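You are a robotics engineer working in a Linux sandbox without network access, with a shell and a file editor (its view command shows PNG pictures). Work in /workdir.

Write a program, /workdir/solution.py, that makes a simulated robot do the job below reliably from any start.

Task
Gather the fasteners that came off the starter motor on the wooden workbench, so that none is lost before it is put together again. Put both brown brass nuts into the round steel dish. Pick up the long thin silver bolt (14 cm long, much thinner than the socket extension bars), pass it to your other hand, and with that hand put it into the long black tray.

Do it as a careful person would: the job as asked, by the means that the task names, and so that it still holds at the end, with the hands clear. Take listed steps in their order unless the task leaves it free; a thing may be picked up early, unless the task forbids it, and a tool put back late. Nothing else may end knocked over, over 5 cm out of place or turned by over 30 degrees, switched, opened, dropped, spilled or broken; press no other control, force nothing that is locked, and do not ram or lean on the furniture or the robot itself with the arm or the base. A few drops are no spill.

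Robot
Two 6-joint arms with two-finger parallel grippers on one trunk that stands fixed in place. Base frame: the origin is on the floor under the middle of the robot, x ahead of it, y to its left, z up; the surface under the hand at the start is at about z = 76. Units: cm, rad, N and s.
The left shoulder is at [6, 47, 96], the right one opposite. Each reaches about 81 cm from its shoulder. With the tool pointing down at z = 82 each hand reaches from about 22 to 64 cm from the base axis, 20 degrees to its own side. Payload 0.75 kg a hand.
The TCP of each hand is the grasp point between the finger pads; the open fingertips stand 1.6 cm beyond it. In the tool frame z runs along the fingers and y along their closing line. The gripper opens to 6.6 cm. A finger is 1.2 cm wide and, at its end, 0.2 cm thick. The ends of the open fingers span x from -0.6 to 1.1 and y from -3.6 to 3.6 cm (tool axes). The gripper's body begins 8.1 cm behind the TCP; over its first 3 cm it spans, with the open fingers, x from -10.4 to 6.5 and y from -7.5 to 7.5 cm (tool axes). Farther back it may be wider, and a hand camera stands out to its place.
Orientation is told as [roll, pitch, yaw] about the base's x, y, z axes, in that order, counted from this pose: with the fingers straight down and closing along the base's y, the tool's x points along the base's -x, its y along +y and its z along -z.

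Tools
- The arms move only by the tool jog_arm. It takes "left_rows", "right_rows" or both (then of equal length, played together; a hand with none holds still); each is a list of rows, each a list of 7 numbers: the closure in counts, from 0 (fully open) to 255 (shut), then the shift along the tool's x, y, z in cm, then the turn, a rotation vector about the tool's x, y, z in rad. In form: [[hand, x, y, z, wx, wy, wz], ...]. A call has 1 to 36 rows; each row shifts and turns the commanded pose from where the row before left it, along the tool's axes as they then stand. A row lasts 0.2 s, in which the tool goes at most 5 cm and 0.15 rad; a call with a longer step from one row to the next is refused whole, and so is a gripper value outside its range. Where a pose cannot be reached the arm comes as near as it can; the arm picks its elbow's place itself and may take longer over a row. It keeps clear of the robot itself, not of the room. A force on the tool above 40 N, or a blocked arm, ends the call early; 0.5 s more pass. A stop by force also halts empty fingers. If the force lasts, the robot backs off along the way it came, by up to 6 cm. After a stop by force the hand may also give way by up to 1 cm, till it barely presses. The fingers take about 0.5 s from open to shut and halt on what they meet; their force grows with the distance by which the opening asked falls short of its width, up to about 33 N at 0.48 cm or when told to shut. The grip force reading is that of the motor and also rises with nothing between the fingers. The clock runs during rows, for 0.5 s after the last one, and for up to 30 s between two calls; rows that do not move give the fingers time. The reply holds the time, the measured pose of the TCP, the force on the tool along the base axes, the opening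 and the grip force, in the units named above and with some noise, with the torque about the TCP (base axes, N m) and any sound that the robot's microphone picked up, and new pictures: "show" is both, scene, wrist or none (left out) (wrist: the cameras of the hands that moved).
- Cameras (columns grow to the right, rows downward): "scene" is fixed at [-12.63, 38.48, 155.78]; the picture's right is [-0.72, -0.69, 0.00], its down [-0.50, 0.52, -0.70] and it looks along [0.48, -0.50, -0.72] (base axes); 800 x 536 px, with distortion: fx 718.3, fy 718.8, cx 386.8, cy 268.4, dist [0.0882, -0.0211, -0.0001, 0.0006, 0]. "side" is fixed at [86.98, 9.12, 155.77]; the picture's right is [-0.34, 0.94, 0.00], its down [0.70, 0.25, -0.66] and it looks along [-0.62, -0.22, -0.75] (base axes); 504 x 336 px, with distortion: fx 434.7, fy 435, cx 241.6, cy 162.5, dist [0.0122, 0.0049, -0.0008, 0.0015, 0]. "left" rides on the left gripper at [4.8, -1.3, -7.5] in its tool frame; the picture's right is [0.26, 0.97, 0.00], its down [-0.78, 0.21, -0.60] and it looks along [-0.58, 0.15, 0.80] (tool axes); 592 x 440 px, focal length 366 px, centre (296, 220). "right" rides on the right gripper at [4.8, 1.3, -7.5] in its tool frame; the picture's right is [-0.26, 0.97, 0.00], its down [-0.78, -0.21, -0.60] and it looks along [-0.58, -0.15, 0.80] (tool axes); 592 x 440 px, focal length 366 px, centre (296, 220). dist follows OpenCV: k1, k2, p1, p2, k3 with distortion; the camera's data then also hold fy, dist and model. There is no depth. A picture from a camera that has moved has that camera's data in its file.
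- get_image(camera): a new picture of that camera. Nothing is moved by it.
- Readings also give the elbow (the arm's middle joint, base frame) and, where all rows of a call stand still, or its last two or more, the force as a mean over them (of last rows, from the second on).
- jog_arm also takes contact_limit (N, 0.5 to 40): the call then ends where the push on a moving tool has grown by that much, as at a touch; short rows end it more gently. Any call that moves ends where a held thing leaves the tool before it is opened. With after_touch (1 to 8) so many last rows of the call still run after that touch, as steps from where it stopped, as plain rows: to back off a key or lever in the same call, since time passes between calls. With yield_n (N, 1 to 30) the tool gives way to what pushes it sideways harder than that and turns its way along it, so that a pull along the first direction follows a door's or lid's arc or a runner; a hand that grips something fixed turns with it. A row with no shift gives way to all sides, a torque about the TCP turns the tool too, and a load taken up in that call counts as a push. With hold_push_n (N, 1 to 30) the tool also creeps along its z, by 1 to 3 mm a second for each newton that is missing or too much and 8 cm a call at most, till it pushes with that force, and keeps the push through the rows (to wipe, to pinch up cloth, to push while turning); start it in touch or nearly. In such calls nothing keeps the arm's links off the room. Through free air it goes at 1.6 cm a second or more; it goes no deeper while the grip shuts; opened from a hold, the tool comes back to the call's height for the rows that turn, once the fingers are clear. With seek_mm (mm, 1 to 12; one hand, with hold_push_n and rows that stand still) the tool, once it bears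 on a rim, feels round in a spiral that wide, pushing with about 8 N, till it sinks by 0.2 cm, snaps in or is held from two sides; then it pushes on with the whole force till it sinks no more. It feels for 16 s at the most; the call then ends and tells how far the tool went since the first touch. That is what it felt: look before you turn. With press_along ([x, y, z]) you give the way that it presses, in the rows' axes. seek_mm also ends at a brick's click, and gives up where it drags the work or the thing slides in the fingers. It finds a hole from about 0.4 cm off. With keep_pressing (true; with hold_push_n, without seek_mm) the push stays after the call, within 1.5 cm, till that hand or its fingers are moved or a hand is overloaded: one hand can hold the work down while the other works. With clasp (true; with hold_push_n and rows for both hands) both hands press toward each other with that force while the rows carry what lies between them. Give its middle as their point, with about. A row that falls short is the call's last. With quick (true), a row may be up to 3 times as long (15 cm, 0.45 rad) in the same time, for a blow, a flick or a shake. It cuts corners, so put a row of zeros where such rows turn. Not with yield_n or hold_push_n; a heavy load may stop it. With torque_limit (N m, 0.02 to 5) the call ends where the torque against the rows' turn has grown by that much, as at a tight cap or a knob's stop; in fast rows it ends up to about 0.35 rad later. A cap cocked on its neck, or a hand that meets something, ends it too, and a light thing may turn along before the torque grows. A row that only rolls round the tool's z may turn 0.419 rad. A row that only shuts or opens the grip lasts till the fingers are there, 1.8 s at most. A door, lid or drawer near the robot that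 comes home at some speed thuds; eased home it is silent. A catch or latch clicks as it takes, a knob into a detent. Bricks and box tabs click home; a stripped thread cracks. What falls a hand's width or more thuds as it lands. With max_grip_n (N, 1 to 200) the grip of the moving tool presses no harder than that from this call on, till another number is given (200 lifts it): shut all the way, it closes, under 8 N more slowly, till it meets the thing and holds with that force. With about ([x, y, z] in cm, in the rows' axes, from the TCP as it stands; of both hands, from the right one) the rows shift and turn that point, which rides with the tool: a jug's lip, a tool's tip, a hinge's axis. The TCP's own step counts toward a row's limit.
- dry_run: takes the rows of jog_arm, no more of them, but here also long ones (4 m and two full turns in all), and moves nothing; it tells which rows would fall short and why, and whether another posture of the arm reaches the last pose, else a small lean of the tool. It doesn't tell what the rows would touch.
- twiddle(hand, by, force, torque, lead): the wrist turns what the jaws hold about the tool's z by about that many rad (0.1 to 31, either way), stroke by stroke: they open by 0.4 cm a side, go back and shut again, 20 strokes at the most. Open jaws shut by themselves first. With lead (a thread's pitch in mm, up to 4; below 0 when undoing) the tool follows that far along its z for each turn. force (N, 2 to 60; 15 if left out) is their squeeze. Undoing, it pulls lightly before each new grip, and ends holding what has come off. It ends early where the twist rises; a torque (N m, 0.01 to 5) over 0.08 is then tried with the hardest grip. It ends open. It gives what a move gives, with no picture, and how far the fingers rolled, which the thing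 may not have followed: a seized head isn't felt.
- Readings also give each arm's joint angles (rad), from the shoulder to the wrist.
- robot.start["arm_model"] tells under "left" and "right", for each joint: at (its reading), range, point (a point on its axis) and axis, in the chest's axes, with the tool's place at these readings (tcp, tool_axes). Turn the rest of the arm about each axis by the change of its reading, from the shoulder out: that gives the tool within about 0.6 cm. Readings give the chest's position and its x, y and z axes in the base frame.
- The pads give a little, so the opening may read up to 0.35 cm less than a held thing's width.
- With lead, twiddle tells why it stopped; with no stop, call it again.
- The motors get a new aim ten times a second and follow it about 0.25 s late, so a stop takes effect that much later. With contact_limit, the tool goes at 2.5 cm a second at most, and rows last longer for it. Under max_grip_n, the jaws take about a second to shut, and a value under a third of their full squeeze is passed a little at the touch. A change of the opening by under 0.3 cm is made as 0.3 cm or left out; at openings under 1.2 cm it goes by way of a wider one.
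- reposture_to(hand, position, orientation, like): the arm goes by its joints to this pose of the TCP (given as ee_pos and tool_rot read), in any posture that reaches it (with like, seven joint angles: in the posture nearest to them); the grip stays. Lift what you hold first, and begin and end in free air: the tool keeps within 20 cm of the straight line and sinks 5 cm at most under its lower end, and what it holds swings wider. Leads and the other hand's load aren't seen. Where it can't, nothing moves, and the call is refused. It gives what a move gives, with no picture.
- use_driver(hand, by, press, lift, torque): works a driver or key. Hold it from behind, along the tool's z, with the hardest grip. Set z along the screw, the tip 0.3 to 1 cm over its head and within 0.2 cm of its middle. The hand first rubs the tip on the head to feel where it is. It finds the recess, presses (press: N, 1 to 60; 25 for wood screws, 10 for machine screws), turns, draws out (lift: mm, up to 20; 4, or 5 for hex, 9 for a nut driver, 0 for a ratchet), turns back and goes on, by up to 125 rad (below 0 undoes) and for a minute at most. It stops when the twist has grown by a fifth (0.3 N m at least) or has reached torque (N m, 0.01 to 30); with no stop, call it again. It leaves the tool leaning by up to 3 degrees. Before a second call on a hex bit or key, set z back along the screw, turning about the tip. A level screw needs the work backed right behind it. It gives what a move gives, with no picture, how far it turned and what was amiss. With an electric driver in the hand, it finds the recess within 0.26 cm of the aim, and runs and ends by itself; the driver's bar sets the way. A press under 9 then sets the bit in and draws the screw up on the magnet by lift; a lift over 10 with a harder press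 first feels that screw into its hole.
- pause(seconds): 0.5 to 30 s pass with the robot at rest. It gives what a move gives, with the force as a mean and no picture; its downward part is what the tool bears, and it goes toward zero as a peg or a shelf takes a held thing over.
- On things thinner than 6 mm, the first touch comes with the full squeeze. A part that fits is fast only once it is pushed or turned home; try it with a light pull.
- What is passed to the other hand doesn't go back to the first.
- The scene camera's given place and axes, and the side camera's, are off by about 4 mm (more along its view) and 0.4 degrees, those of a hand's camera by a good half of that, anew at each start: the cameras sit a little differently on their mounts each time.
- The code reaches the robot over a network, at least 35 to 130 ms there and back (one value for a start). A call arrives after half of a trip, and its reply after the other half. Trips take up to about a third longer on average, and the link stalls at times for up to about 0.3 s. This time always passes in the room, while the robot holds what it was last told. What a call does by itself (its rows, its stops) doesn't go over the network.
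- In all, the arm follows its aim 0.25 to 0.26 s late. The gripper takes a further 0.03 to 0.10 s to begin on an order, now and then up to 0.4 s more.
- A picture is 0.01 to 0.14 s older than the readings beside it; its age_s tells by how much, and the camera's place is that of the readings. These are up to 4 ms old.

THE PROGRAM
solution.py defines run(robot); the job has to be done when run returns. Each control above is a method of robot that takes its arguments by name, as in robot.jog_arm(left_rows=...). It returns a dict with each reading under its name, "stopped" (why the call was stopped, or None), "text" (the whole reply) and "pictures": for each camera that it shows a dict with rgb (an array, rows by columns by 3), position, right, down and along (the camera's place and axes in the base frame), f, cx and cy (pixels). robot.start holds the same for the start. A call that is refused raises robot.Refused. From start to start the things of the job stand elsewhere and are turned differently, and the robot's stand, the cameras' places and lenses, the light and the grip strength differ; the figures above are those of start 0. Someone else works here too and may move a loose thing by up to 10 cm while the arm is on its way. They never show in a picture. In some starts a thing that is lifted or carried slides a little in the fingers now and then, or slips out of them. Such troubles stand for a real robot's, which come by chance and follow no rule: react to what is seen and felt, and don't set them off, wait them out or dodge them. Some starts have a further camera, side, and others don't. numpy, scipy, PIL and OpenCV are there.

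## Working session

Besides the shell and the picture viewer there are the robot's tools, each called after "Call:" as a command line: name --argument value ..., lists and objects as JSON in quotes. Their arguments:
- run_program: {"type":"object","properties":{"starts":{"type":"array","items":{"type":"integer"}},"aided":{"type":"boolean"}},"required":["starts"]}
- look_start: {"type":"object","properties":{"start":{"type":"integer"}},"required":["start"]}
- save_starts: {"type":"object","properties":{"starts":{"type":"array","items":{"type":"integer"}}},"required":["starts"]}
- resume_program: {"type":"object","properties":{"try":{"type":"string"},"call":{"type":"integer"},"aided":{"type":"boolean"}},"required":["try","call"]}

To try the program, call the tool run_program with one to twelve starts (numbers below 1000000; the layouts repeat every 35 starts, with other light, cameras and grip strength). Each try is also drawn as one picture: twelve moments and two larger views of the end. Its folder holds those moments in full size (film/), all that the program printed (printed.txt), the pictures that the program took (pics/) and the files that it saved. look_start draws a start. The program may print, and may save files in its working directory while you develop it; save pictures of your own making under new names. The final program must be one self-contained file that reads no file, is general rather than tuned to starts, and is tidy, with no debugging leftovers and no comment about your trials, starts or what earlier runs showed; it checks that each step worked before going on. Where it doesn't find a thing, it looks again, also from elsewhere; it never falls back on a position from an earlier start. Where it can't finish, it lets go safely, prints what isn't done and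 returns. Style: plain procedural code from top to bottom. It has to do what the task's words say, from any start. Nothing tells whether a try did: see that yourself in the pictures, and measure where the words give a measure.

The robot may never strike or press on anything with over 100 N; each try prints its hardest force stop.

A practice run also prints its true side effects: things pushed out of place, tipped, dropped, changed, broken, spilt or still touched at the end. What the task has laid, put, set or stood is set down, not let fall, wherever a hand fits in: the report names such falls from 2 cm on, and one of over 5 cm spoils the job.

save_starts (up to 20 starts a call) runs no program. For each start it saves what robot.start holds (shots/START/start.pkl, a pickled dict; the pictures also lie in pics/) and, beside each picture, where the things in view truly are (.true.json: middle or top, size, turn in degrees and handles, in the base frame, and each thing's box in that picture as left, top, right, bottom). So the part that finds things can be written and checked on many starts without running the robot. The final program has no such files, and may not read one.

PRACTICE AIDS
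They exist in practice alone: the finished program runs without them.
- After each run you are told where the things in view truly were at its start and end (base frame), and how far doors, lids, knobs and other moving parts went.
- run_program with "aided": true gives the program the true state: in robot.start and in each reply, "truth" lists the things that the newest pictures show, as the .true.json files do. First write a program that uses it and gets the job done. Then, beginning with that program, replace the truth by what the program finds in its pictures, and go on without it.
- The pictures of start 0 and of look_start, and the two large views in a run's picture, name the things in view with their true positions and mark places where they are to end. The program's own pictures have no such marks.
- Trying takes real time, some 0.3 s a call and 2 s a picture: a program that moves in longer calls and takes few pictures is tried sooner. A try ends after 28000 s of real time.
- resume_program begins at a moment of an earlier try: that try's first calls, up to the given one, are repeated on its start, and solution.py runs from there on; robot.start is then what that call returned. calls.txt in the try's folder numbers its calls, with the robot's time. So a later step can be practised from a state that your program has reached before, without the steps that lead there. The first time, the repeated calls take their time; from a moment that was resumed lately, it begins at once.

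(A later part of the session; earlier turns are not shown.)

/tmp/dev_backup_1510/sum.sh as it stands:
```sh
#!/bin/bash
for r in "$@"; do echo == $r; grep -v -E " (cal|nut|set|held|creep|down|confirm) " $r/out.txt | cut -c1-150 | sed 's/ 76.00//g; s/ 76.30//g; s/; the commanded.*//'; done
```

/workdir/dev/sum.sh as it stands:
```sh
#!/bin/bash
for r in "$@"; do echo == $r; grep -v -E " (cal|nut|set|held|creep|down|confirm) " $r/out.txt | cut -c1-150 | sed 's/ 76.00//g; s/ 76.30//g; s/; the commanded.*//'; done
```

Call:
run_program --starts '[144,145,146,148,150,151,153,154,156,158,159,160]'

```text
start 144: the program ran to its end; ended at 293 s after 222 calls; force stops 0; side effects: none; picture: runs/016_start144/film.png
truly, at the start (base frame, cm): terminal nut middle [50.6, 6.8, 76.3], turned -87.0 degrees; steel parts dish middle [33.3, -14.2, 78.1], turned -91.0 degrees; terminal nut middle [36.0, 6.2, 76.3], turned 160.0 degrees; 5 mm through bolt middle [40.0, -1.0, 76.3], turned -90.0 degrees; black tray top [31.8, -39.5, 76.4], turned 56.0 degrees; parts tray middle [31.8, -39.5, 78.8], turned 56.0 degrees; left case latch middle [55.8, -31.7, 76.5], turned to 0.0 degrees (shut -90.0, open 0.0); swivel adapter middle [62.0, -30.6, 78.0], turned -180.0 degrees; swivel block middle [62.0, -31.5, 78.0], turned to -0.0 degrees (shut -40.0, open 40.0); swivel adapter's drive middle [62.0, -32.5, 78.0], turned to 0.0 degrees (shut -40.0, open 40.0); tee bar head middle [64.5, -35.4, 77.9], slid to -0.0 (shut -4.9, open 4.9); sliding tee bar middle [64.8, -35.4, 78.0], turned 180.0 degrees; long extension bar middle [66.8, -36.8, 78.0], turned 0.0 degrees; right case latch middle [55.8, -51.0, 76.5], turned to 0.0 degrees (shut -90.0, open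 0.0); ratchet reversing lever middle [70.2, -31.8, 78.7], turned to -25.0 degrees (shut -25.0, open 0.0); drive adapter middle [69.7, -26.5, 76.9], turned -112.0 degrees
truly, at the end (base frame, cm): terminal nut middle [31.4, -11.3, 77.7], turned -120.0 degrees; steel parts dish middle [33.3, -14.2, 78.1], turned -91.0 degrees; terminal nut middle [29.9, -14.4, 77.7], turned 149.0 degrees; 5 mm through bolt middle [31.6, -39.6, 76.7], turned 143.0 degrees; black tray top [31.3, -39.2, 76.4], turned 56.0 degrees; parts tray middle [31.3, -39.2, 78.8], turned 56.0 degrees; right case latch middle [55.8, -51.0, 76.5], turned to 0.0 degrees (shut -90.0, open 0.0); left case latch middle [55.8, -31.7, 76.5], turned to 0.0 degrees (shut -90.0, open 0.0); swivel adapter's drive middle [62.0, -32.5, 78.0], turned to 0.0 degrees (shut -40.0, open 40.0); swivel block middle [62.0, -31.5, 78.0], turned to -0.0 degrees (shut -40.0, open 40.0); swivel adapter middle [62.0, -30.6, 78.0], turned -180.0 degrees; tee bar head middle [64.5, -35.4, 77.9], slid to -0.0 (shut -4.9, open 4.9); sliding tee bar middle [64.8, -35.4, 78.0], turned 180.0 degrees
truly, parts that move: left case latch turns from -90 (shut) to 0 (open) degrees: 0 at the start, 0 to 0 on the way, 0 at the end; swivel block turns from -40 (shut) to 40 (open) degrees: -0 at the start, -0 to -0 on the way, -0 at the end; swivel adapter's drive turns from -40 (shut) to 40 (open) degrees: 0 at the start, 0 to 0 on the way, 0 at the end; tee bar head slides from -49 (shut) to 49 (open) mm: -0 at the start, -0 to -0 on the way, -0 at the end; right case latch turns from -90 (shut) to 0 (open) degrees: 0 at the start, 0 to 0 on the way, 0 at the end; ratchet reversing lever turns from -25 (shut) to 0 (open) degrees: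 -25 at the start, -25 to -25 on the way, -25 at the end; pinion turns from 0 (shut) to 360 (open) degrees: 0 at the start, 0 to 0 on the way, 0 at the end
Done: both nuts are in the dish and the bolt is in the tray.

start 145: the program ran to its end; ended at 273 s after 201 calls; force stops 0; side effects: none; picture: runs/016_start145/film.png
truly, at the start (base frame, cm): terminal nut middle [49.4, 28.5, 76.3], turned 44.0 degrees; steel parts dish middle [43.4, 0.6, 78.1], turned 6.0 degrees; terminal nut middle [39.5, 22.6, 76.3], turned -107.0 degrees; 5 mm through bolt middle [40.0, 14.0, 76.3], turned -90.0 degrees; black tray top [33.0, -27.5, 76.4], turned -52.0 degrees; pinion middle [58.2, 23.9, 81.4], turned to 0.0 degrees (shut 0.0, open 360.0); parts tray middle [33.0, -27.5, 78.8], turned -52.0 degrees; starter motor middle [67.7, 17.6, 79.6], turned -117.0 degrees; left case latch middle [55.8, -16.7, 76.5], turned to 0.0 degrees (shut -90.0, open 0.0); swivel adapter middle [62.0, -15.6, 78.0], turned -180.0 degrees; swivel block middle [62.0, -16.5, 78.0], turned to -0.0 degrees (shut -40.0, open 40.0); swivel adapter's drive middle [62.0, -17.5, 78.0], turned to 0.0 degrees (shut -40.0, open 40.0)
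truly, at the end (base frame, cm): terminal nut middle [40.3, 0.5, 77.7], turned 44.0 degrees; steel parts dish middle [43.4, 0.6, 78.1], turned 6.0 degrees; terminal nut middle [41.7, 3.3, 77.7], turned -90.0 degrees; 5 mm through bolt middle [33.4, -28.5, 76.7], turned 36.0 degrees; black tray top [33.2, -27.3, 76.4], turned -52.0 degrees; parts tray middle [33.2, -27.3, 78.8], turned -52.0 degrees; right case latch middle [55.8, -36.0, 76.5], turned to 0.0 degrees (shut -90.0, open 0.0); pinion middle [58.2, 23.9, 81.4], turned to 0.0 degrees (shut 0.0, open 360.0)
truly, parts that move: pinion turns from 0 (shut) to 360 (open) degrees: 0 at the start, 0 to 0 on the way, 0 at the end; left case latch turns from -90 (shut) to 0 (open) degrees: 0 at the start, 0 to 0 on the way, 0 at the end; swivel block turns from -40 (shut) to 40 (open) degrees: -0 at the start, -0 to -0 on the way, -0 at the end; swivel adapter's drive turns from -40 (shut) to 40 (open) degrees: 0 at the start, 0 to 0 on the way, 0 at the end; right case latch turns from -90 (shut) to 0 (open) degrees: 0 at the start, 0 to 0 on the way, 0 at the end; tee bar head slides from -49 (shut) to 49 (open) mm: -0 at the start, -0 to -0 on the way, -0 at the end
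Done: both nuts are in the dish and the bolt is in the tray.

start 146: the program ran to its end; ended at 271 s after 195 calls; force stops 0; side effects: none; picture: runs/016_start146/film.png
truly, at the start (base frame, cm): terminal nut middle [40.3, 18.3, 76.3], turned 137.0 degrees; steel parts dish middle [34.6, 2.6, 78.1], turned 164.0 degrees; terminal nut middle [50.3, 24.7, 76.3], turned 86.0 degrees; 5 mm through bolt middle [40.0, 14.0, 76.3], turned -90.0 degrees; black tray top [42.9, -28.8, 76.4], turned 32.0 degrees; parts tray middle [42.9, -28.8, 78.8], turned 32.0 degrees; left case latch middle [55.8, -16.7, 76.5], turned to 0.0 degrees (shut -90.0, open 0.0); swivel adapter middle [62.0, -15.6, 78.0], turned -180.0 degrees; swivel block middle [62.0, -16.5, 78.0], turned to -0.0 degrees (shut -40.0, open 40.0); swivel adapter's drive middle [62.0, -17.5, 78.0], turned to 0.0 degrees (shut -40.0, open 40.0); tee bar head middle [64.5, -20.4, 77.9], slid to -0.0 (shut -4.9, open 4.9); sliding tee bar middle [64.8, -20.4, 78.0], turned -180.0 degrees; long extension bar middle [66.8, -21.8, 78.0], turned 0.0 degrees; right case latch middle [55.8, -36.0, 76.5], turned to 0.0 degrees (shut -90.0, open 0.0); pinion middle [58.2, 23.9, 81.4], turned to 0.0 degrees (shut 0.0, open 360.0); drive adapter middle [69.7, -11.5, 76.9], turned -112.0 degrees
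truly, at the end (base frame, cm): terminal nut middle [31.3, 2.7, 77.7], turned 150.0 degrees; steel parts dish middle [34.6, 2.6, 78.1], turned 164.0 degrees; terminal nut middle [33.0, 5.5, 77.7], turned 90.0 degrees; 5 mm through bolt middle [42.8, -29.3, 76.7], turned 122.0 degrees; black tray top [42.9, -28.8, 76.4], turned 32.0 degrees; parts tray middle [42.9, -28.8, 78.8], turned 32.0 degrees; right case latch middle [55.8, -36.0, 76.5], turned to 0.0 degrees (shut -90.0, open 0.0); pinion middle [58.2, 23.9, 81.4], turned to 0.0 degrees (shut 0.0, open 360.0)
truly, parts that move: left case latch turns from -90 (shut) to 0 (open) degrees: 0 at the start, 0 to 0 on the way, 0 at the end; swivel block turns from -40 (shut) to 40 (open) degrees: -0 at the start, -0 to -0 on the way, -0 at the end; swivel adapter's drive turns from -40 (shut) to 40 (open) degrees: 0 at the start, 0 to 0 on the way, 0 at the end; tee bar head slides from -49 (shut) to 49 (open) mm: -0 at the start, -0 to -0 on the way, -0 at the end; right case latch turns from -90 (shut) to 0 (open) degrees: 0 at the start, 0 to 0 on the way, 0 at the end; pinion turns from 0 (shut) to 360 (open) degrees: 0 at the start, 0 to 0 on the way, 0 at the end; ratchet reversing lever turns from -25 (shut) to 0 (open) degrees: -25 at the start, -25 to -25 on the way, -25 at the end
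Done: both nuts are in the dish and the bolt is in the tray.

start 148: the program ran to its end; ended at 256 s after 194 calls; force stops 0; side effects: none; picture: runs/016_start148/film.png
truly, at the start (base frame, cm): terminal nut middle [34.4, 28.2, 76.3], turned -161.0 degrees; steel parts dish middle [45.0, 2.0, 78.1], turned -90.0 degrees; terminal nut middle [52.3, 23.9, 76.3], turned 59.0 degrees; 5 mm through bolt middle [40.0, 14.0, 76.3], turned -90.0 degrees; black tray top [34.6, -21.2, 76.4], turned 110.0 degrees; parts tray middle [34.6, -21.2, 78.8], turned 110.0 degrees; pinion middle [58.2, 23.9, 81.4], turned to 0.0 degrees (shut 0.0, open 360.0); left case latch middle [55.8, -16.7, 76.5], turned to 0.0 degrees (shut -90.0, open 0.0); swivel adapter middle [62.0, -15.6, 78.0], turned -180.0 degrees; swivel block middle [62.0, -16.5, 78.0], turned to -0.0 degrees (shut -40.0, open 40.0); swivel adapter's drive middle [62.0, -17.5, 78.0], turned to 0.0 degrees (shut -40.0, open 40.0); starter motor middle [67.7, 17.6, 79.6], turned -117.0 degrees; tee bar head middle [64.5, -20.4, 77.9], slid to -0.0 (shut -4.9, open 4.9); sliding tee bar middle [64.8, -20.4, 78.0], turned 180.0 degrees; drive adapter middle [69.7, -11.5, 76.9], turned -112.0 degrees; long extension bar middle [66.8, -21.8, 78.0], turned 0.0 degrees
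truly, at the end (base frame, cm): terminal nut middle [42.6, 3.7, 77.7], turned -151.0 degrees; steel parts dish middle [45.0, 2.0, 78.1], turned -90.0 degrees; terminal nut middle [46.4, 4.7, 77.7], turned 44.0 degrees; 5 mm through bolt middle [34.6, -21.9, 76.7], turned 19.0 degrees; black tray top [34.6, -21.2, 76.4], turned 110.0 degrees; parts tray middle [34.6, -21.2, 78.8], turned 110.0 degrees; right case latch middle [55.8, -36.0, 76.5], turned to 0.0 degrees (shut -90.0, open 0.0); pinion middle [58.2, 23.9, 81.4], turned to 0.0 degrees (shut 0.0, open 360.0)
truly, parts that move: pinion turns from 0 (shut) to 360 (open) degrees: 0 at the start, 0 to 0 on the way, 0 at the end; left case latch turns from -90 (shut) to 0 (open) degrees: 0 at the start, 0 to 0 on the way, 0 at the end; swivel block turns from -40 (shut) to 40 (open) degrees: -0 at the start, -0 to -0 on the way, -0 at the end; swivel adapter's drive turns from -40 (shut) to 40 (open) degrees: 0 at the start, 0 to 0 on the way, 0 at the end; tee bar head slides from -49 (shut) to 49 (open) mm: -0 at the start, -0 to -0 on the way, -0 at the end; right case latch turns from -90 (shut) to 0 (open) degrees: 0 at the start, 0 to 0 on the way, 0 at the end
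Done: both nuts are in the dish and the bolt is in the tray.

start 150: the program ran to its end; ended at 267 s after 196 calls; force stops 0; side effects: none; picture: runs/016_start150/film.png
truly, at the start (base frame, cm): terminal nut middle [51.9, 21.7, 76.3], turned 174.0 degrees; steel parts dish middle [44.4, -1.1, 78.1], turned -175.0 degrees; terminal nut middle [46.7, 27.7, 76.3], turned -24.0 degrees; 5 mm through bolt middle [40.0, 14.0, 76.3], turned -90.0 degrees; black tray top [40.4, -25.0, 76.4], turned 108.0 degrees; parts tray middle [40.4, -25.0, 78.8], turned 108.0 degrees; pinion middle [58.2, 23.9, 81.4], turned to 0.0 degrees (shut 0.0, open 360.0); left case latch middle [55.8, -16.7, 76.5], turned to 0.0 degrees (shut -90.0, open 0.0); swivel adapter middle [62.0, -15.6, 78.0], turned -180.0 degrees; swivel block middle [62.0, -16.5, 78.0], turned to -0.0 degrees (shut -40.0, open 40.0); swivel adapter's drive middle [62.0, -17.5, 78.0], turned to 0.0 degrees (shut -40.0, open 40.0); starter motor middle [67.7, 17.6, 79.6], turned -117.0 degrees; tee bar head middle [64.5, -20.4, 77.9], slid to -0.0 (shut -4.9, open 4.9); sliding tee bar middle [64.8, -20.4, 78.0], turned 180.0 degrees; right case latch middle [55.8, -36.0, 76.5], turned to 0.0 degrees (shut -90.0, open 0.0); long extension bar middle [66.8, -21.8, 78.0], turned 0.0 degrees
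truly, at the end (base frame, cm): terminal nut middle [41.3, -1.1, 77.7], turned 150.0 degrees; steel parts dish middle [44.4, -1.1, 78.1], turned -175.0 degrees; terminal nut middle [42.9, 1.6, 77.7], turned -45.0 degrees; 5 mm through bolt middle [40.6, -25.4, 76.7], turned 17.0 degrees; black tray top [40.8, -24.9, 76.4], turned 109.0 degrees; parts tray middle [40.8, -24.9, 78.8], turned 109.0 degrees; right case latch middle [55.8, -36.0, 76.5], turned to 0.0 degrees (shut -90.0, open 0.0); pinion middle [58.2, 23.9, 81.4], turned to 0.0 degrees (shut 0.0, open 360.0)
truly, parts that move: pinion turns from 0 (shut) to 360 (open) degrees: 0 at the start, 0 to 0 on the way, 0 at the end; left case latch turns from -90 (shut) to 0 (open) degrees: 0 at the start, 0 to 0 on the way, 0 at the end; swivel block turns from -40 (shut) to 40 (open) degrees: -0 at the start, -0 to -0 on the way, -0 at the end; swivel adapter's drive turns from -40 (shut) to 40 (open) degrees: 0 at the start, 0 to 0 on the way, 0 at the end; tee bar head slides from -49 (shut) to 49 (open) mm: -0 at the start, -0 to -0 on the way, -0 at the end; right case latch turns from -90 (shut) to 0 (open) degrees: 0 at the start, 0 to 0 on the way, 0 at the end; ratchet reversing lever turns from -25 (shut) to 0 (open) degrees: -25 at the start, -25 to -25 on the way, -25 at the end
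Done: both nuts are in the dish and the bolt is in the tray.

start 151: the program ran to its end; ended at 354 s after 252 calls; force stops 0; side effects: none; picture: runs/016_start151/film.png
truly, at the start (base frame, cm): terminal nut middle [40.1, 26.2, 76.3], turned -160.0 degrees; steel parts dish middle [42.0, 1.5, 78.1], turned 132.0 degrees; terminal nut middle [53.3, 20.3, 76.3], turned -81.0 degrees; 5 mm through bolt middle [40.0, 14.0, 76.3], turned -90.0 degrees; black tray top [38.7, -27.5, 76.4], turned -23.0 degrees; parts tray middle [38.7, -27.5, 78.8], turned -23.0 degrees; pinion middle [58.2, 23.9, 81.4], turned to 0.0 degrees (shut 0.0, open 360.0); left case latch middle [55.8, -16.7, 76.5], turned to 0.0 degrees (shut -90.0, open 0.0); swivel adapter middle [62.0, -15.6, 78.0], turned -180.0 degrees; swivel block middle [62.0, -16.5, 78.0], turned to -0.0 degrees (shut -40.0, open 40.0); swivel adapter's drive middle [62.0, -17.5, 78.0], turned to 0.0 degrees (shut -40.0, open 40.0); starter motor middle [67.7, 17.6, 79.6], turned -117.0 degrees; tee bar head middle [64.5, -20.4, 77.9], slid to -0.0 (shut -4.9, open 4.9); sliding tee bar middle [64.8, -20.4, 78.0], turned -180.0 degrees; drive adapter middle [69.7, -11.5, 76.9], turned -112.0 degrees; long extension bar middle [66.8, -21.8, 78.0], turned 0.0 degrees
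truly, at the end (base frame, cm): terminal nut middle [40.5, 4.5, 77.7], turned -150.0 degrees; steel parts dish middle [42.0, 1.5, 78.1], turned 132.0 degrees; terminal nut middle [39.1, 1.8, 77.7], turned -90.0 degrees; 5 mm through bolt middle [39.5, -27.7, 76.7], turned 66.0 degrees; black tray top [38.8, -27.3, 76.4], turned -23.0 degrees; parts tray middle [38.8, -27.3, 78.8], turned -23.0 degrees; right case latch middle [55.8, -36.0, 76.5], turned to 0.0 degrees (shut -90.0, open 0.0); pinion middle [58.2, 23.9, 81.4], turned to 0.0 degrees (shut 0.0, open 360.0)
truly, parts that move: pinion turns from 0 (shut) to 360 (open) degrees: 0 at the start, 0 to 0 on the way, 0 at the end; left case latch turns from -90 (shut) to 0 (open) degrees: 0 at the start, 0 to 0 on the way, 0 at the end; swivel block turns from -40 (shut) to 40 (open) degrees: -0 at the start, -0 to -0 on the way, -0 at the end; swivel adapter's drive turns from -40 (shut) to 40 (open) degrees: 0 at the start, 0 to 0 on the way, 0 at the end; tee bar head slides from -49 (shut) to 49 (open) mm: -0 at the start, -0 to -0 on the way, -0 at the end; right case latch turns from -90 (shut) to 0 (open) degrees: 0 at the start, 0 to 0 on the way, 0 at the end; ratchet reversing lever turns from -25 (shut) to 0 (open) degrees: -25 at the start, -25 to -25 on the way, -25 at the end
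Starting over: the bolt isn't in the left hand
Done: both nuts are in the dish and the bolt is in the tray.

start 153: the program ran to its end; ended at 257 s after 190 calls; force stops 0; side effects: none; picture: runs/016_start153/film.png
truly, at the start (base frame, cm): terminal nut middle [52.0, 15.1, 76.3], turned -63.0 degrees; steel parts dish middle [31.4, -14.2, 78.1], turned 141.0 degrees; terminal nut middle [52.1, 18.4, 76.3], turned 80.0 degrees; 5 mm through bolt middle [40.0, 4.0, 76.3], turned -90.0 degrees; black tray top [36.1, -37.4, 76.4], turned 165.0 degrees; parts tray middle [36.1, -37.4, 78.8], turned 165.0 degrees; left case latch middle [55.8, -26.7, 76.5], turned to 0.0 degrees (shut -90.0, open 0.0); swivel adapter middle [62.0, -25.6, 78.0], turned -180.0 degrees; swivel block middle [62.0, -26.5, 78.0], turned to -0.0 degrees (shut -40.0, open 40.0); swivel adapter's drive middle [62.0, -27.5, 78.0], turned to 0.0 degrees (shut -40.0, open 40.0); pinion middle [58.2, 13.9, 81.4], turned to 0.0 degrees (shut 0.0, open 360.0); tee bar head middle [64.5, -30.4, 77.9], slid to -0.0 (shut -4.9, open 4.9); sliding tee bar middle [64.8, -30.4, 78.0], turned 180.0 degrees; right case latch middle [55.8, -46.0, 76.5], turned to 0.0 degrees (shut -90.0, open 0.0); long extension bar middle [66.8, -31.8, 78.0], turned 0.0 degrees; ratchet reversing lever middle [70.2, -26.8, 78.7], turned to -25.0 degrees (shut -25.0, open 0.0)
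truly, at the end (base frame, cm): terminal nut middle [33.1, -14.3, 77.7], turned -121.0 degrees; steel parts dish middle [31.4, -14.1, 78.1], turned 141.0 degrees; terminal nut middle [29.7, -11.4, 77.7], turned 59.0 degrees; 5 mm through bolt middle [36.0, -37.6, 76.7], turned 72.0 degrees; black tray top [36.1, -37.2, 76.4], turned 165.0 degrees; parts tray middle [36.1, -37.2, 78.8], turned 165.0 degrees; right case latch middle [55.8, -46.0, 76.5], turned to 0.0 degrees (shut -90.0, open 0.0); left case latch middle [55.8, -26.7, 76.5], turned to 0.0 degrees (shut -90.0, open 0.0); swivel adapter's drive middle [62.0, -27.5, 78.0], turned to 0.0 degrees (shut -40.0, open 40.0)
truly, parts that move: left case latch turns from -90 (shut) to 0 (open) degrees: 0 at the start, 0 to 0 on the way, 0 at the end; swivel block turns from -40 (shut) to 40 (open) degrees: -0 at the start, -0 to -0 on the way, -0 at the end; swivel adapter's drive turns from -40 (shut) to 40 (open) degrees: 0 at the start, 0 to 0 on the way, 0 at the end; pinion turns from 0 (shut) to 360 (open) degrees: 0 at the start, 0 to 0 on the way, 0 at the end; tee bar head slides from -49 (shut) to 49 (open) mm: -0 at the start, -0 to -0 on the way, -0 at the end; right case latch turns from -90 (shut) to 0 (open) degrees: 0 at the start, 0 to 0 on the way, 0 at the end; ratchet reversing lever turns from -25 (shut) to 0 (open) degrees: -25 at the start, -25 to -25 on the way, -25 at the end
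Done: both nuts are in the dish and the bolt is in the tray.

start 154: the program ran to its end; ended at 270 s after 202 calls; force stops 0; side effects: none; picture: runs/016_start154/film.png
truly, at the start (base frame, cm): terminal nut middle [36.1, 11.6, 76.3], turned -6.0 degrees; steel parts dish middle [47.7, -4.7, 78.1], turned -75.0 degrees; terminal nut middle [47.1, 20.7, 76.3], turned 107.0 degrees; 5 mm through bolt middle [40.0, 14.0, 76.3], turned -90.0 degrees; black tray top [33.8, -28.3, 76.4], turned -156.0 degrees; parts tray middle [33.8, -28.3, 78.8], turned -156.0 degrees; pinion middle [58.2, 23.9, 81.4], turned to 0.0 degrees (shut 0.0, open 360.0); left case latch middle [55.8, -16.7, 76.5], turned to 0.0 degrees (shut -90.0, open 0.0); pinion shaft middle [59.6, 23.2, 81.2], slid to -0.0 (shut 0.0, open 1.1); swivel adapter middle [62.0, -15.6, 78.0], turned -180.0 degrees; swivel block middle [62.0, -16.5, 78.0], turned to -0.0 degrees (shut -40.0, open 40.0); swivel adapter's drive middle [62.0, -17.5, 78.0], turned to 0.0 degrees (shut -40.0, open 40.0); starter motor middle [67.7, 17.6, 79.6], turned -117.0 degrees; tee bar head middle [64.5, -20.4, 77.9], slid to -0.0 (shut -4.9, open 4.9); sliding tee bar middle [64.8, -20.4, 78.0], turned 180.0 degrees; long extension bar middle [66.8, -21.8, 78.0], turned 0.0 degrees
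truly, at the end (base frame, cm): terminal nut middle [46.0, -7.4, 77.7], turned -30.0 degrees; steel parts dish middle [47.7, -4.7, 78.1], turned -75.0 degrees; terminal nut middle [46.8, -3.4, 77.7], turned 74.0 degrees; 5 mm through bolt middle [34.1, -28.3, 76.7], turned 113.0 degrees; black tray top [33.8, -28.3, 76.4], turned -156.0 degrees; parts tray middle [33.8, -28.3, 78.8], turned -156.0 degrees; right case latch middle [55.8, -36.0, 76.5], turned to 0.0 degrees (shut -90.0, open 0.0); pinion middle [58.2, 23.9, 81.4], turned to 0.0 degrees (shut 0.0, open 360.0); pinion shaft middle [59.6, 23.2, 81.2], slid to -0.0 (shut 0.0, open 1.1)
truly, parts that move: pinion turns from 0 (shut) to 360 (open) degrees: 0 at the start, 0 to 0 on the way, 0 at the end; left case latch turns from -90 (shut) to 0 (open) degrees: 0 at the start, 0 to 0 on the way, 0 at the end; pinion shaft slides from 0 (shut) to 11 (open) mm: -0 at the start, -0 to -0 on the way, -0 at the end; swivel block turns from -40 (shut) to 40 (open) degrees: -0 at the start, -0 to -0 on the way, -0 at the end; swivel adapter's drive turns from -40 (shut) to 40 (open) degrees: 0 at the start, 0 to 0 on the way, 0 at the end; tee bar head slides from -49 (shut) to 49 (open) mm: -0 at the start, -0 to -0 on the way, -0 at the end; right case latch turns from -90 (shut) to 0 (open) degrees: 0 at the start, 0 to 0 on the way, 0 at the end; ratchet reversing lever turns from -25 (shut) to 0 (open) degrees: -25 at the start, -25 to -25 on the way, -25 at the end
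Done: both nuts are in the dish and the bolt is in the tray.

start 156: the program ran to its end; ended at 274 s after 190 calls; force stops 0; side effects: none; picture: runs/016_start156/film.png
truly, at the start (base frame, cm): terminal nut middle [37.5, 15.9, 76.3], turned -179.0 degrees; steel parts dish middle [40.6, -7.1, 78.1], turned -72.0 degrees; terminal nut middle [50.1, 13.9, 76.3], turned -168.0 degrees; 5 mm through bolt middle [40.0, 4.0, 76.3], turned -90.0 degrees; black tray top [44.5, -37.0, 76.4], turned 101.0 degrees; pinion middle [58.2, 13.9, 81.4], turned to 0.0 degrees (shut 0.0, open 360.0); parts tray middle [44.5, -37.0, 78.8], turned 101.0 degrees; left case latch middle [55.8, -26.7, 76.5], turned to 0.0 degrees (shut -90.0, open 0.0); starter motor middle [67.7, 7.6, 79.6], turned -117.0 degrees; swivel adapter middle [62.0, -25.6, 78.0], turned -180.0 degrees; swivel block middle [62.0, -26.5, 78.0], turned to -0.0 degrees (shut -40.0, open 40.0); swivel adapter's drive middle [62.0, -27.5, 78.0], turned to 0.0 degrees (shut -40.0, open 40.0); tee bar head middle [64.5, -30.4, 77.9], slid to -0.0 (shut -4.9, open 4.9); sliding tee bar middle [64.8, -30.4, 78.0], turned -180.0 degrees
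truly, at the end (base frame, cm): terminal nut middle [39.6, -4.7, 77.7], turned 121.0 degrees; steel parts dish middle [40.6, -7.0, 78.1], turned -72.0 degrees; terminal nut middle [39.8, -8.9, 77.7], turned -180.0 degrees; 5 mm through bolt middle [45.1, -36.7, 76.7], turned -168.0 degrees; black tray top [44.7, -37.0, 76.4], turned 101.0 degrees; parts tray middle [44.7, -37.0, 78.8], turned 101.0 degrees; right case latch middle [55.8, -46.0, 76.5], turned to 0.0 degrees (shut -90.0, open 0.0); left case latch middle [55.8, -26.7, 76.5], turned to 0.0 degrees (shut -90.0, open 0.0)
truly, parts that move: pinion turns from 0 (shut) to 360 (open) degrees: 0 at the start, 0 to 0 on the way, 0 at the end; left case latch turns from -90 (shut) to 0 (open) degrees: 0 at the start, 0 to 0 on the way, 0 at the end; swivel block turns from -40 (shut) to 40 (open) degrees: -0 at the start, -0 to -0 on the way, -0 at the end; swivel adapter's drive turns from -40 (shut) to 40 (open) degrees: 0 at the start, 0 to 0 on the way, 0 at the end; tee bar head slides from -49 (shut) to 49 (open) mm: -0 at the start, -0 to -0 on the way, -0 at the end; right case latch turns from -90 (shut) to 0 (open) degrees: 0 at the start, 0 to 0 on the way, 0 at the end
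Done: both nuts are in the dish and the bolt is in the tray.

start 158: the program ran to its end; ended at 282 s after 214 calls; force stops 0; side effects: none; picture: runs/016_start158/film.png
truly, at the start (base frame, cm): terminal nut middle [50.2, 17.9, 76.3], turned 157.0 degrees; steel parts dish middle [32.8, -3.7, 78.1], turned 84.0 degrees; terminal nut middle [50.3, 14.0, 76.3], turned 89.0 degrees; 5 mm through bolt middle [40.0, 9.0, 76.3], turned -90.0 degrees; black tray top [44.7, -29.3, 76.4], turned 106.0 degrees; parts tray middle [44.7, -29.3, 78.8], turned 106.0 degrees; left case latch middle [55.8, -21.7, 76.5], turned to 0.0 degrees (shut -90.0, open 0.0); swivel adapter middle [62.0, -20.6, 78.0], turned -180.0 degrees; swivel block middle [62.0, -21.5, 78.0], turned to -0.0 degrees (shut -40.0, open 40.0); swivel adapter's drive middle [62.0, -22.5, 78.0], turned to 0.0 degrees (shut -40.0, open 40.0); tee bar head middle [64.5, -25.4, 77.9], slid to -0.0 (shut -4.9, open 4.9); sliding tee bar middle [64.8, -25.4, 78.0], turned 180.0 degrees; right case latch middle [55.8, -41.0, 76.5], turned to 0.0 degrees (shut -90.0, open 0.0); long extension bar middle [66.8, -26.8, 78.0], turned 0.0 degrees; ratchet reversing lever middle [70.2, -21.8, 78.7], turned to -25.0 degrees (shut -25.0, open 0.0); drive adapter middle [69.7, -16.5, 76.9], turned -112.0 degrees
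truly, at the end (base frame, cm): terminal nut middle [31.2, -1.0, 77.7], turned 149.0 degrees; steel parts dish middle [32.8, -3.7, 78.1], turned 84.0 degrees; terminal nut middle [29.7, -3.6, 77.7], turned 90.0 degrees; 5 mm through bolt middle [44.9, -29.3, 76.7], turned -166.0 degrees; black tray top [44.6, -29.3, 76.4], turned 106.0 degrees; parts tray middle [44.6, -29.3, 78.8], turned 106.0 degrees; right case latch middle [55.8, -41.0, 76.5], turned to 0.0 degrees (shut -90.0, open 0.0); left case latch middle [55.8, -21.7, 76.5], turned to 0.0 degrees (shut -90.0, open 0.0); pinion middle [58.2, 18.9, 81.4], turned to 0.0 degrees (shut 0.0, open 360.0)
truly, parts that move: left case latch turns from -90 (shut) to 0 (open) degrees: 0 at the start, 0 to 0 on the way, 0 at the end; swivel block turns from -40 (shut) to 40 (open) degrees: -0 at the start, -0 to -0 on the way, -0 at the end; swivel adapter's drive turns from -40 (shut) to 40 (open) degrees: 0 at the start, 0 to 0 on the way, 0 at the end; tee bar head slides from -49 (shut) to 49 (open) mm: -0 at the start, -0 to -0 on the way, -0 at the end; right case latch turns from -90 (shut) to 0 (open) degrees: 0 at the start, 0 to 0 on the way, 0 at the end; ratchet reversing lever turns from -25 (shut) to 0 (open) degrees: -25 at the start, -25 to -25 on the way, -25 at the end; pinion turns from 0 (shut) to 360 (open) degrees: 0 at the start, 0 to 0 on the way, 0 at the end; pinion shaft slides from 0 (shut) to 11 (open) mm: -0 at the start, -0 to -0 on the way, -0 at the end
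Done: both nuts are in the dish and the bolt is in the tray.

start 159: the program ran to its end; ended at 284 s after 203 calls; force stops 0; side effects: none; picture: runs/016_start159/film.png
truly, at the start (base frame, cm): terminal nut middle [46.9, 27.9, 76.3], turned 129.0 degrees; steel parts dish middle [31.5, 1.0, 78.1], turned 41.0 degrees; terminal nut middle [52.7, 20.5, 76.3], turned -30.0 degrees; 5 mm through bolt middle [40.0, 14.0, 76.3], turned -90.0 degrees; black tray top [34.9, -23.1, 76.4], turned -13.0 degrees; parts tray middle [34.9, -23.1, 78.8], turned -13.0 degrees; left case latch middle [55.8, -16.7, 76.5], turned to 0.0 degrees (shut -90.0, open 0.0); pinion middle [58.2, 23.9, 81.4], turned to 0.0 degrees (shut 0.0, open 360.0); swivel adapter middle [62.0, -15.6, 78.0], turned -180.0 degrees; swivel block middle [62.0, -16.5, 78.0], turned to -0.0 degrees (shut -40.0, open 40.0); swivel adapter's drive middle [62.0, -17.5, 78.0], turned to 0.0 degrees (shut -40.0, open 40.0); tee bar head middle [64.5, -20.4, 77.9], slid to -0.0 (shut -4.9, open 4.9); sliding tee bar middle [64.8, -20.4, 78.0], turned -180.0 degrees; starter motor middle [67.7, 17.6, 79.6], turned -117.0 degrees; long extension bar middle [66.8, -21.8, 78.0], turned 0.0 degrees; drive adapter middle [69.7, -11.5, 76.9], turned -112.0 degrees
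truly, at the end (base frame, cm): terminal nut middle [30.6, 2.5, 77.7], turned 89.0 degrees; steel parts dish middle [31.5, 1.0, 78.1], turned 41.0 degrees; terminal nut middle [33.9, 2.5, 77.7], turned -16.0 degrees; 5 mm through bolt middle [35.1, -23.8, 76.7], turned 75.0 degrees; black tray top [34.8, -23.5, 76.4], turned -13.0 degrees; parts tray middle [34.8, -23.5, 78.8], turned -13.0 degrees; right case latch middle [55.8, -36.0, 76.5], turned to 0.0 degrees (shut -90.0, open 0.0); pinion middle [58.2, 23.9, 81.4], turned to 0.0 degrees (shut 0.0, open 360.0)
truly, parts that move: left case latch turns from -90 (shut) to 0 (open) degrees: 0 at the start, 0 to 0 on the way, 0 at the end; pinion turns from 0 (shut) to 360 (open) degrees: 0 at the start, 0 to 0 on the way, 0 at the end; swivel block turns from -40 (shut) to 40 (open) degrees: -0 at the start, -0 to -0 on the way, -0 at the end; swivel adapter's drive turns from -40 (shut) to 40 (open) degrees: 0 at the start, 0 to 0 on the way, 0 at the end; tee bar head slides from -49 (shut) to 49 (open) mm: -0 at the start, -0 to -0 on the way, -0 at the end; right case latch turns from -90 (shut) to 0 (open) degrees: 0 at the start, 0 to 0 on the way, 0 at the end
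Done: both nuts are in the dish and the bolt is in the tray.

start 160: the program ran to its end; ended at 260 s after 194 calls; force stops 0; side effects: none; picture: runs/016_start160/film.png
truly, at the start (base frame, cm): terminal nut middle [30.1, 9.3, 76.3], turned 12.0 degrees; steel parts dish middle [43.2, 3.0, 78.1], turned -105.0 degrees; terminal nut middle [52.7, 30.4, 76.3], turned 38.0 degrees; 5 mm through bolt middle [40.0, 14.0, 76.3], turned -90.0 degrees; black tray top [37.8, -19.3, 76.4], turned 166.0 degrees; pinion middle [58.2, 23.9, 81.4], turned to 0.0 degrees (shut 0.0, open 360.0); parts tray middle [37.8, -19.3, 78.8], turned 166.0 degrees; starter motor middle [67.7, 17.6, 79.6], turned -117.0 degrees; left case latch middle [55.8, -16.7, 76.5], turned to 0.0 degrees (shut -90.0, open 0.0); swivel adapter middle [62.0, -15.6, 78.0], turned -180.0 degrees; swivel block middle [62.0, -16.5, 78.0], turned to -0.0 degrees (shut -40.0, open 40.0); swivel adapter's drive middle [62.0, -17.5, 78.0], turned to 0.0 degrees (shut -40.0, open 40.0)
truly, at the end (base frame, cm): terminal nut middle [41.0, 4.7, 77.7], turned 30.0 degrees; steel parts dish middle [43.2, 3.0, 78.1], turned -105.0 degrees; terminal nut middle [44.5, 5.8, 77.7], turned 46.0 degrees; 5 mm through bolt middle [39.1, -19.1, 76.7], turned 76.0 degrees; black tray top [38.0, -18.9, 76.4], turned 167.0 degrees; parts tray middle [38.0, -18.9, 78.8], turned 167.0 degrees; right case latch middle [55.8, -36.0, 76.5], turned to 0.0 degrees (shut -90.0, open 0.0); pinion middle [58.2, 23.9, 81.4], turned to 0.0 degrees (shut 0.0, open 360.0)
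truly, parts that move: pinion turns from 0 (shut) to 360 (open) degrees: 0 at the start, 0 to 0 on the way, 0 at the end; left case latch turns from -90 (shut) to 0 (open) degrees: 0 at the start, 0 to 0 on the way, 0 at the end; swivel block turns from -40 (shut) to 40 (open) degrees: -0 at the start, -0 to -0 on the way, -0 at the end; swivel adapter's drive turns from -40 (shut) to 40 (open) degrees: 0 at the start, 0 to 0 on the way, 0 at the end; right case latch turns from -90 (shut) to 0 (open) degrees: 0 at the start, 0 to 0 on the way, 0 at the end; tee bar head slides from -49 (shut) to 49 (open) mm: -0 at the start, -0 to -0 on the way, -0 at the end; ratchet reversing lever turns from -25 (shut) to 0 (open) degrees: -25 at the start, -25 to -25 on the way, -25 at the end
Done: both nuts are in the dish and the bolt is in the tray.
```

```bash
cd /workdir; cp solution.py dev/solution_016.py; for s in 144 160 159; do echo == $s; tail -22 runs/016_start$s/out.txt | cut -c1-170; done; dev/sum.sh runs/016_start151
```

```text
== 144
189   creep [0.33 0.13 4.20] [0.10 -1.10 6.80]
190   creep [0.09 0.03 3.98] [2.40 0.10 6.10]
191   creep [0.03 0.03 3.79] [1.80 0.30 6.90]
192   creep [0.04 0.04 3.55] [3.10 0.10 5.90]
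193   creep [-0.04 -0.00 3.26] [2.20 1.30 6.40]
194   creep [-0.08 -0.02 3.05] [-0.50 -0.10 6.60]
195   creep [-0.04 0.00 2.82] [-0.70 -1.00 6.40]
196   creep [-0.06 -0.03 2.54] [-3.40 -0.80 5.90]
197   creep [-0.05 0.01 2.33] [-1.90 -0.80 6.10]
198   creep [0.01 0.01 2.10] [-2.10 0.10 5.90]
199   creep [0.04 0.01 1.86] [-1.60 -0.80 5.60]
200   creep [0.06 0.02 1.67] [-1.80 -0.40 6.20]
201   creep [0.14 0.02 1.52] [1.70 0.30 7.30]
202   creep [0.05 0.00 1.22] [1.90 2.70 7.40]
203   creep [0.04 -0.01 1.07] [1.80 -0.40 7.10]
204   creep [0.01 -0.02 0.81] [1.80 -0.60 6.40]
205   creep [-0.04 -0.03 0.54] [2.70 0.30 6.10]
206   creep [-0.09 -0.03 0.39] [2.80 0.40 7.00]
207   creep [-0.05 -0.05 0.10] [2.20 -0.70 6.70]
208   creep [-0.04 -0.06 0.07] [1.00 0.10 15.00]
209   creep [-0.05 -0.07 0.07] [0.80 0.40 5.70]
209 down [-0.05 -0.07 0.07]
== 160
149 pass [40.94 14.87 85.14] [36.13 15.57 85.01] [1.00 0.01 0.00] -4.03 0
153 pass at [-0.04 0.26 -0.96]
154 grip 0.34
161 confirm tray {place=[37.20 -19.73 76.00] yaw=2.90 seen=0.26 contrast=0.87} [36.60 -19.10 76.00]
165   creep [0.17 0.13 4.30] [-2.00 -2.70 4.30]
166   creep [0.20 0.20 4.09] [3.50 1.30 6.00]
167   creep [-0.02 -0.03 3.71] [2.70 2.60 4.80]
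168   creep [-0.02 0.01 3.45] [1.60 0.40 5.60]
169   creep [0.02 0.05 3.16] [1.10 0.80 5.30]
170   creep [0.04 0.05 2.86] [0.80 1.10 4.70]
171   creep [-0.06 0.00 2.52] [2.10 1.30 5.00]
172   creep [-0.13 -0.06 2.13] [0.20 0.80 5.60]
173   creep [-0.12 -0.05 1.80] [-0.80 -0.50 4.90]
174   creep [-0.18 -0.13 1.37] [-6.20 -4.70 4.10]
175   creep [-0.13 -0.10 0.97] [-9.80 -6.90 4.10]
176   creep [-0.03 -0.00 0.70] [-10.60 -7.40 4.50]
177   creep [0.02 0.04 0.49] [-7.50 -5.60 5.00]
178   creep [0.09 0.09 0.18] [-6.30 -4.90 4.10]
179   creep [0.13 0.14 -0.12] [-6.30 -4.30 4.60]
180   creep [0.17 0.17 -0.21] [-4.80 -4.60 11.40]
181   creep [0.20 0.20 -0.21] [-7.50 -5.40 10.00]
181 down [0.20 0.20 -0.21]
== 159
167 confirm tray {place=[35.50 -23.53 76.00] yaw=2.92 seen=0.24 contrast=0.86} [35.67 -23.60 76.00]
171   creep [0.20 0.31 4.57] [-2.60 -2.30 3.40]
172   creep [0.32 0.37 4.50] [1.70 3.00 6.20]
173   creep [0.03 -0.07 4.06] [3.10 3.90 3.10]
174   creep [0.08 -0.02 3.95] [2.60 0.80 5.80]
175   creep [0.06 -0.03 3.77] [1.40 0.70 5.40]
176   creep [0.11 -0.02 3.53] [2.30 1.40 5.20]
177   creep [-0.00 -0.05 3.22] [3.00 1.00 5.00]
178   creep [-0.00 -0.06 2.95] [3.40 1.60 4.70]
179   creep [-0.04 0.01 2.65] [1.40 0.40 5.80]
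180   creep [-0.07 -0.00 2.37] [-0.40 -1.20 4.80]
181   creep [-0.07 0.01 2.08] [-0.50 -0.60 5.10]
182   creep [-0.06 0.00 1.84] [-1.20 -1.00 5.00]
183   creep [-0.03 0.04 1.59] [-1.10 0.50 5.00]
184   creep [-0.04 0.02 1.30] [-1.90 -0.60 4.70]
185   creep [-0.00 -0.00 1.02] [-4.00 -0.70 4.30]
186   creep [0.01 0.02 0.77] [-2.50 -0.80 5.50]
187   creep [0.03 -0.00 0.51] [-1.40 -0.30 4.60]
188   creep [0.06 0.04 0.30] [-1.60 -0.40 5.50]
189   creep [0.11 0.04 0.20] [-2.60 -1.90 9.90]
190   creep [0.11 0.04 0.20] [-2.90 -1.00 5.10]
190 down [0.11 0.04 0.20]
== runs/016_start151
23 survey dish [42.17 1.97] tray [39.60 -26.77] 2.73 nuts [[53.46 20.66] [40.23 26.63]] in [] bolt [[33.10 14.39] [47.10
23 put_nut left [40.23 26.63] 0.00 0.21
49 touch 76.18 off [-0.17 -0.05 0.00]
50 grip 1.20
54 place 0.21 [40.47 4.40 77.40] -30.00 5
73 put_nut left [53.46 20.66] 0.44 0.45
93 touch 76.19 off [-0.13 -0.03 0.00]
94 grip 1.20
98 place 0.45 [38.97 1.80 77.40] -30.00 10
120 bolt [46.90 13.95 32.90 14.09] [True False] 5.90 plan 0.12 [43.90 13.98] -0.56 0 0.00
138 grip 0.00 [0.00 0.06 0.24]
138 TROUBLE the bolt isn't in the left hand
168 survey dish [42.17 1.97] tray [39.50 -26.93] 2.74 nuts [] in [[40.69 4.85 77.70] [39.32 2.14 77.70]] bolt [[23.10 13.30] [37.10 
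173 bolt [37.20 12.83 23.20 13.11] [True False] 6.10 plan 0.18 [34.20 12.89] -1.18 0 0.00
194 grip 0.30 [-0.01 -0.00 0.25]
205 pass [40.82 14.98 84.84] [36.01 15.22 85.52] [1.00 -0.00 0.01] -3.99 0
209 pass at [0.17 -0.04 -0.79]
210 grip 0.30
```

View /workdir/runs/016_start144/film.png

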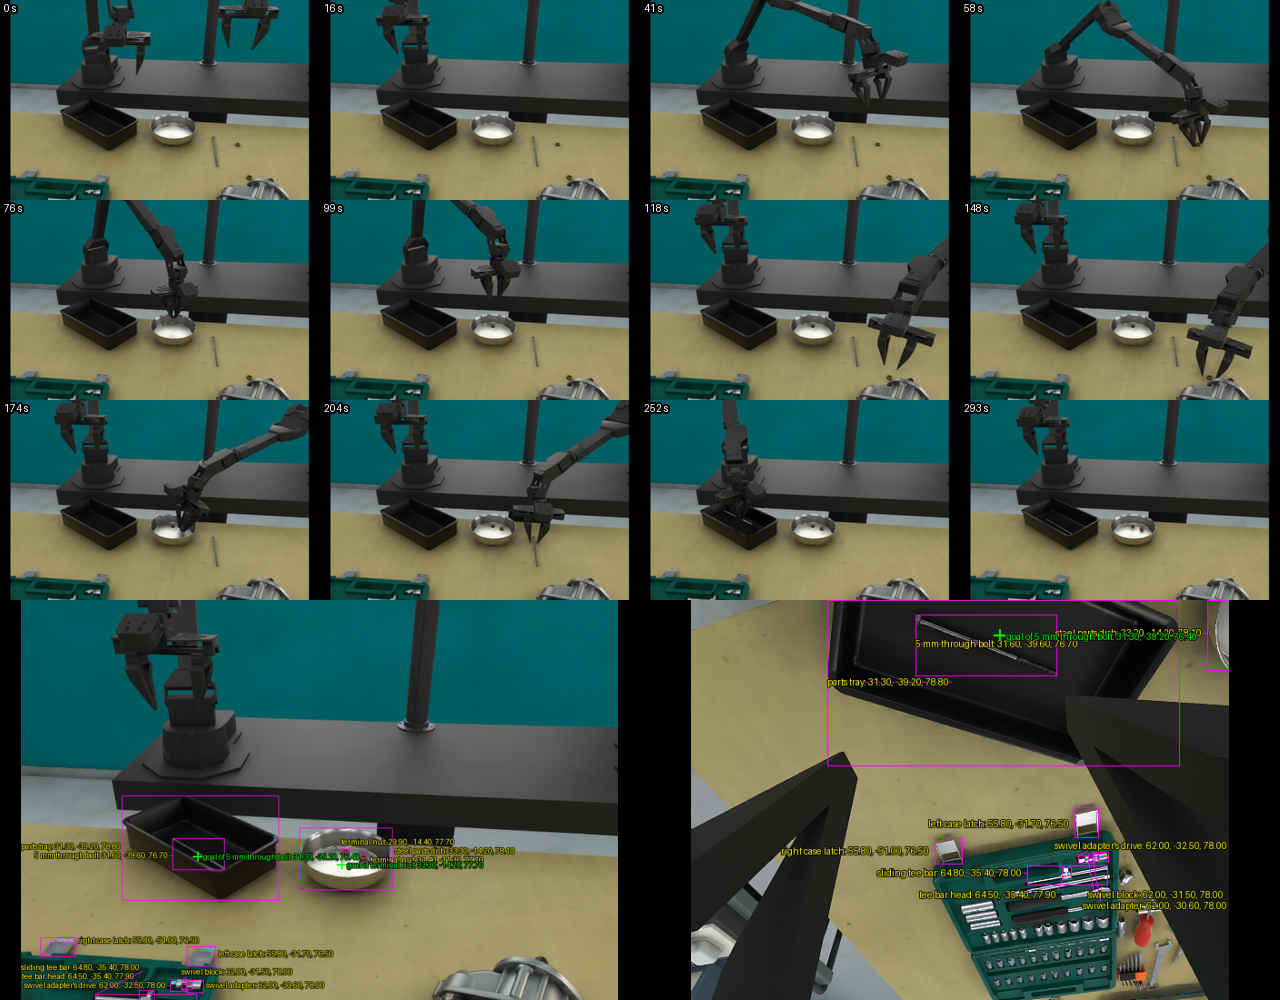

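```bash
cd /workdir; grep -n -E " (bolt|grip|down) " runs/016_start144/out.txt runs/016_start160/out.txt runs/016_start153/out.txt runs/016_start154/out.txt | grep -A2 " bolt \[[0-9]" | cut -c1-170; sed -n '136,140p' runs/016_start160/calls.txt | cut -c1-150; grep -h " bolt \[[0-9]" runs/01[246]_*/out.txt | awk '{print $7,$8,$9,$11,$12,$13,$15,$16,$17}' | head -40
```

```text
runs/016_start144/out.txt:89:141 bolt [31.65 -1.24 76.30 45.65 -1.08 76.30] [False True] 13.70 plan 1.34 [34.65 -1.21 76.00] 0.65 10 0.00
runs/016_start144/out.txt:104:159 down [-0.03 0.04 -0.25]
runs/016_start144/out.txt:105:161 grip 0.32 [0.09 0.10 -0.21]
--
runs/016_start160/out.txt:70:120 bolt [31.70 13.49 76.30 45.70 13.22 76.30] [False True] 5.90 plan 0.12 [42.70 13.28 76.00] -1.11 0 0.00
runs/016_start160/out.txt:83:136 down [0.03 0.02 0.21]
runs/016_start160/out.txt:84:138 grip 0.31 [0.12 0.20 0.25]
--
runs/016_start153/out.txt:61:113 bolt [32.45 4.39 76.30 46.45 4.46 76.30] [False True] 13.90 plan 0.24 [35.45 4.40 76.00] 0.27 0 0.00
runs/016_start153/out.txt:73:128 down [-0.12 0.20 0.10]
runs/016_start153/out.txt:74:130 grip 0.32 [-0.12 0.16 0.10]
--
runs/016_start154/out.txt:70:126 bolt [32.30 14.21 76.30 46.30 13.99 76.30] [False True] 6.00 plan 0.12 [43.30 14.04 76.00] -0.89 0 0.00
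runs/016_start154/out.txt:83:142 down [-0.10 0.01 0.21]
runs/016_start154/out.txt:84:144 grip 0.27 [-0.02 -0.11 0.19]
136 177.7 s jog_arm
137 178.5 s jog_arm
138 180.1 s jog_arm
139 180.9 s reposture_to
140 182.6 s jog_arm
-3.00 76.30] [True 13.97 plan 2.42 -2.18 76.00] [-4.27
-0.58 76.30] [False 14.50 plan 1.41 -0.66 76.00] [0.44
-0.46 76.30] [False 14.40 plan 1.37 -0.43 76.00] [-0.16
4.12 76.30] [True 6.50 plan 1.22 4.11 76.00] [-0.21
4.07 76.30] [False 14.10 plan 0.85 4.10 76.00] [-0.12
-5.15 76.30] [False 13.91 plan 3.92 -5.34 76.00] [0.96
-3.98 76.30] [False 13.94 plan 1.90 -3.41 76.00] [-3.00
0.63 76.30] [False 13.94 plan 0.82 1.20 76.00] [-2.99
14.00 76.30] [True 6.10 plan 0.12 13.90 76.00] [-0.51
14.11 76.30] [True 5.80 plan 0.13 14.10 76.00] [-0.03
13.96 76.30] [True 5.90 plan 0.11 13.73 76.00] [-1.20
3.62 76.30] [False 14.00 plan 0.22 3.75 76.00] [-0.68
13.69 76.30] [True 5.90 plan 0.12 13.44 76.00] [-1.28
4.03 76.30] [True 14.00 plan 0.23 4.02 76.00] [-0.19
4.00 76.30] [False 13.90 plan 0.23 3.98 76.00] [0.09
4.53 76.30] [False 13.93 plan 0.19 5.07 76.00] [-2.85
13.44 76.30] [True 6.00 plan 0.12 13.20 76.00] [-1.28
-1.08 76.30] [False 13.70 plan 1.34 -1.21 76.00] 0.65
13.85 76.30] [True 6.00 plan 0.12 13.68 76.00] -0.90
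13.83 76.30] [False 5.90 plan 0.13 13.83 76.00] 0.02
14.24 76.30] [False 6.20 plan 0.12 14.30 76.00] -1.02
13.79 76.30] [True 5.80 plan 0.12 13.71 76.00] -0.40
14.09 76.30] [True 5.90 plan 0.12 13.98 76.00] -0.56
13.11 76.30] [True 6.10 plan 0.18 12.89 76.00] -1.18
4.46 76.30] [False 13.90 plan 0.24 4.40 76.00] 0.27
13.99 76.30] [False 6.00 plan 0.12 14.04 76.00] -0.89
3.92 76.30] [True 14.01 plan 0.25 3.86 76.00] -1.18
8.78 76.30] [True 13.80 plan 0.20 8.77 76.00] -0.22
14.36 76.30] [False 5.70 plan 0.13 14.35 76.00] 0.28
13.22 76.30] [False 5.90 plan 0.12 13.28 76.00] -1.11
```

```bash
cd /workdir; cat > solution.py <<'E'
import pickle
def run(robot):
    out = []
    out.append(robot.jog_arm(left_rows=[[178, 0, 0, 0, 0, 0, 0]], show="wrist"))
    pickle.dump(out, open("peek.pkl", "wb"))
E
```

```text
(no output)
```

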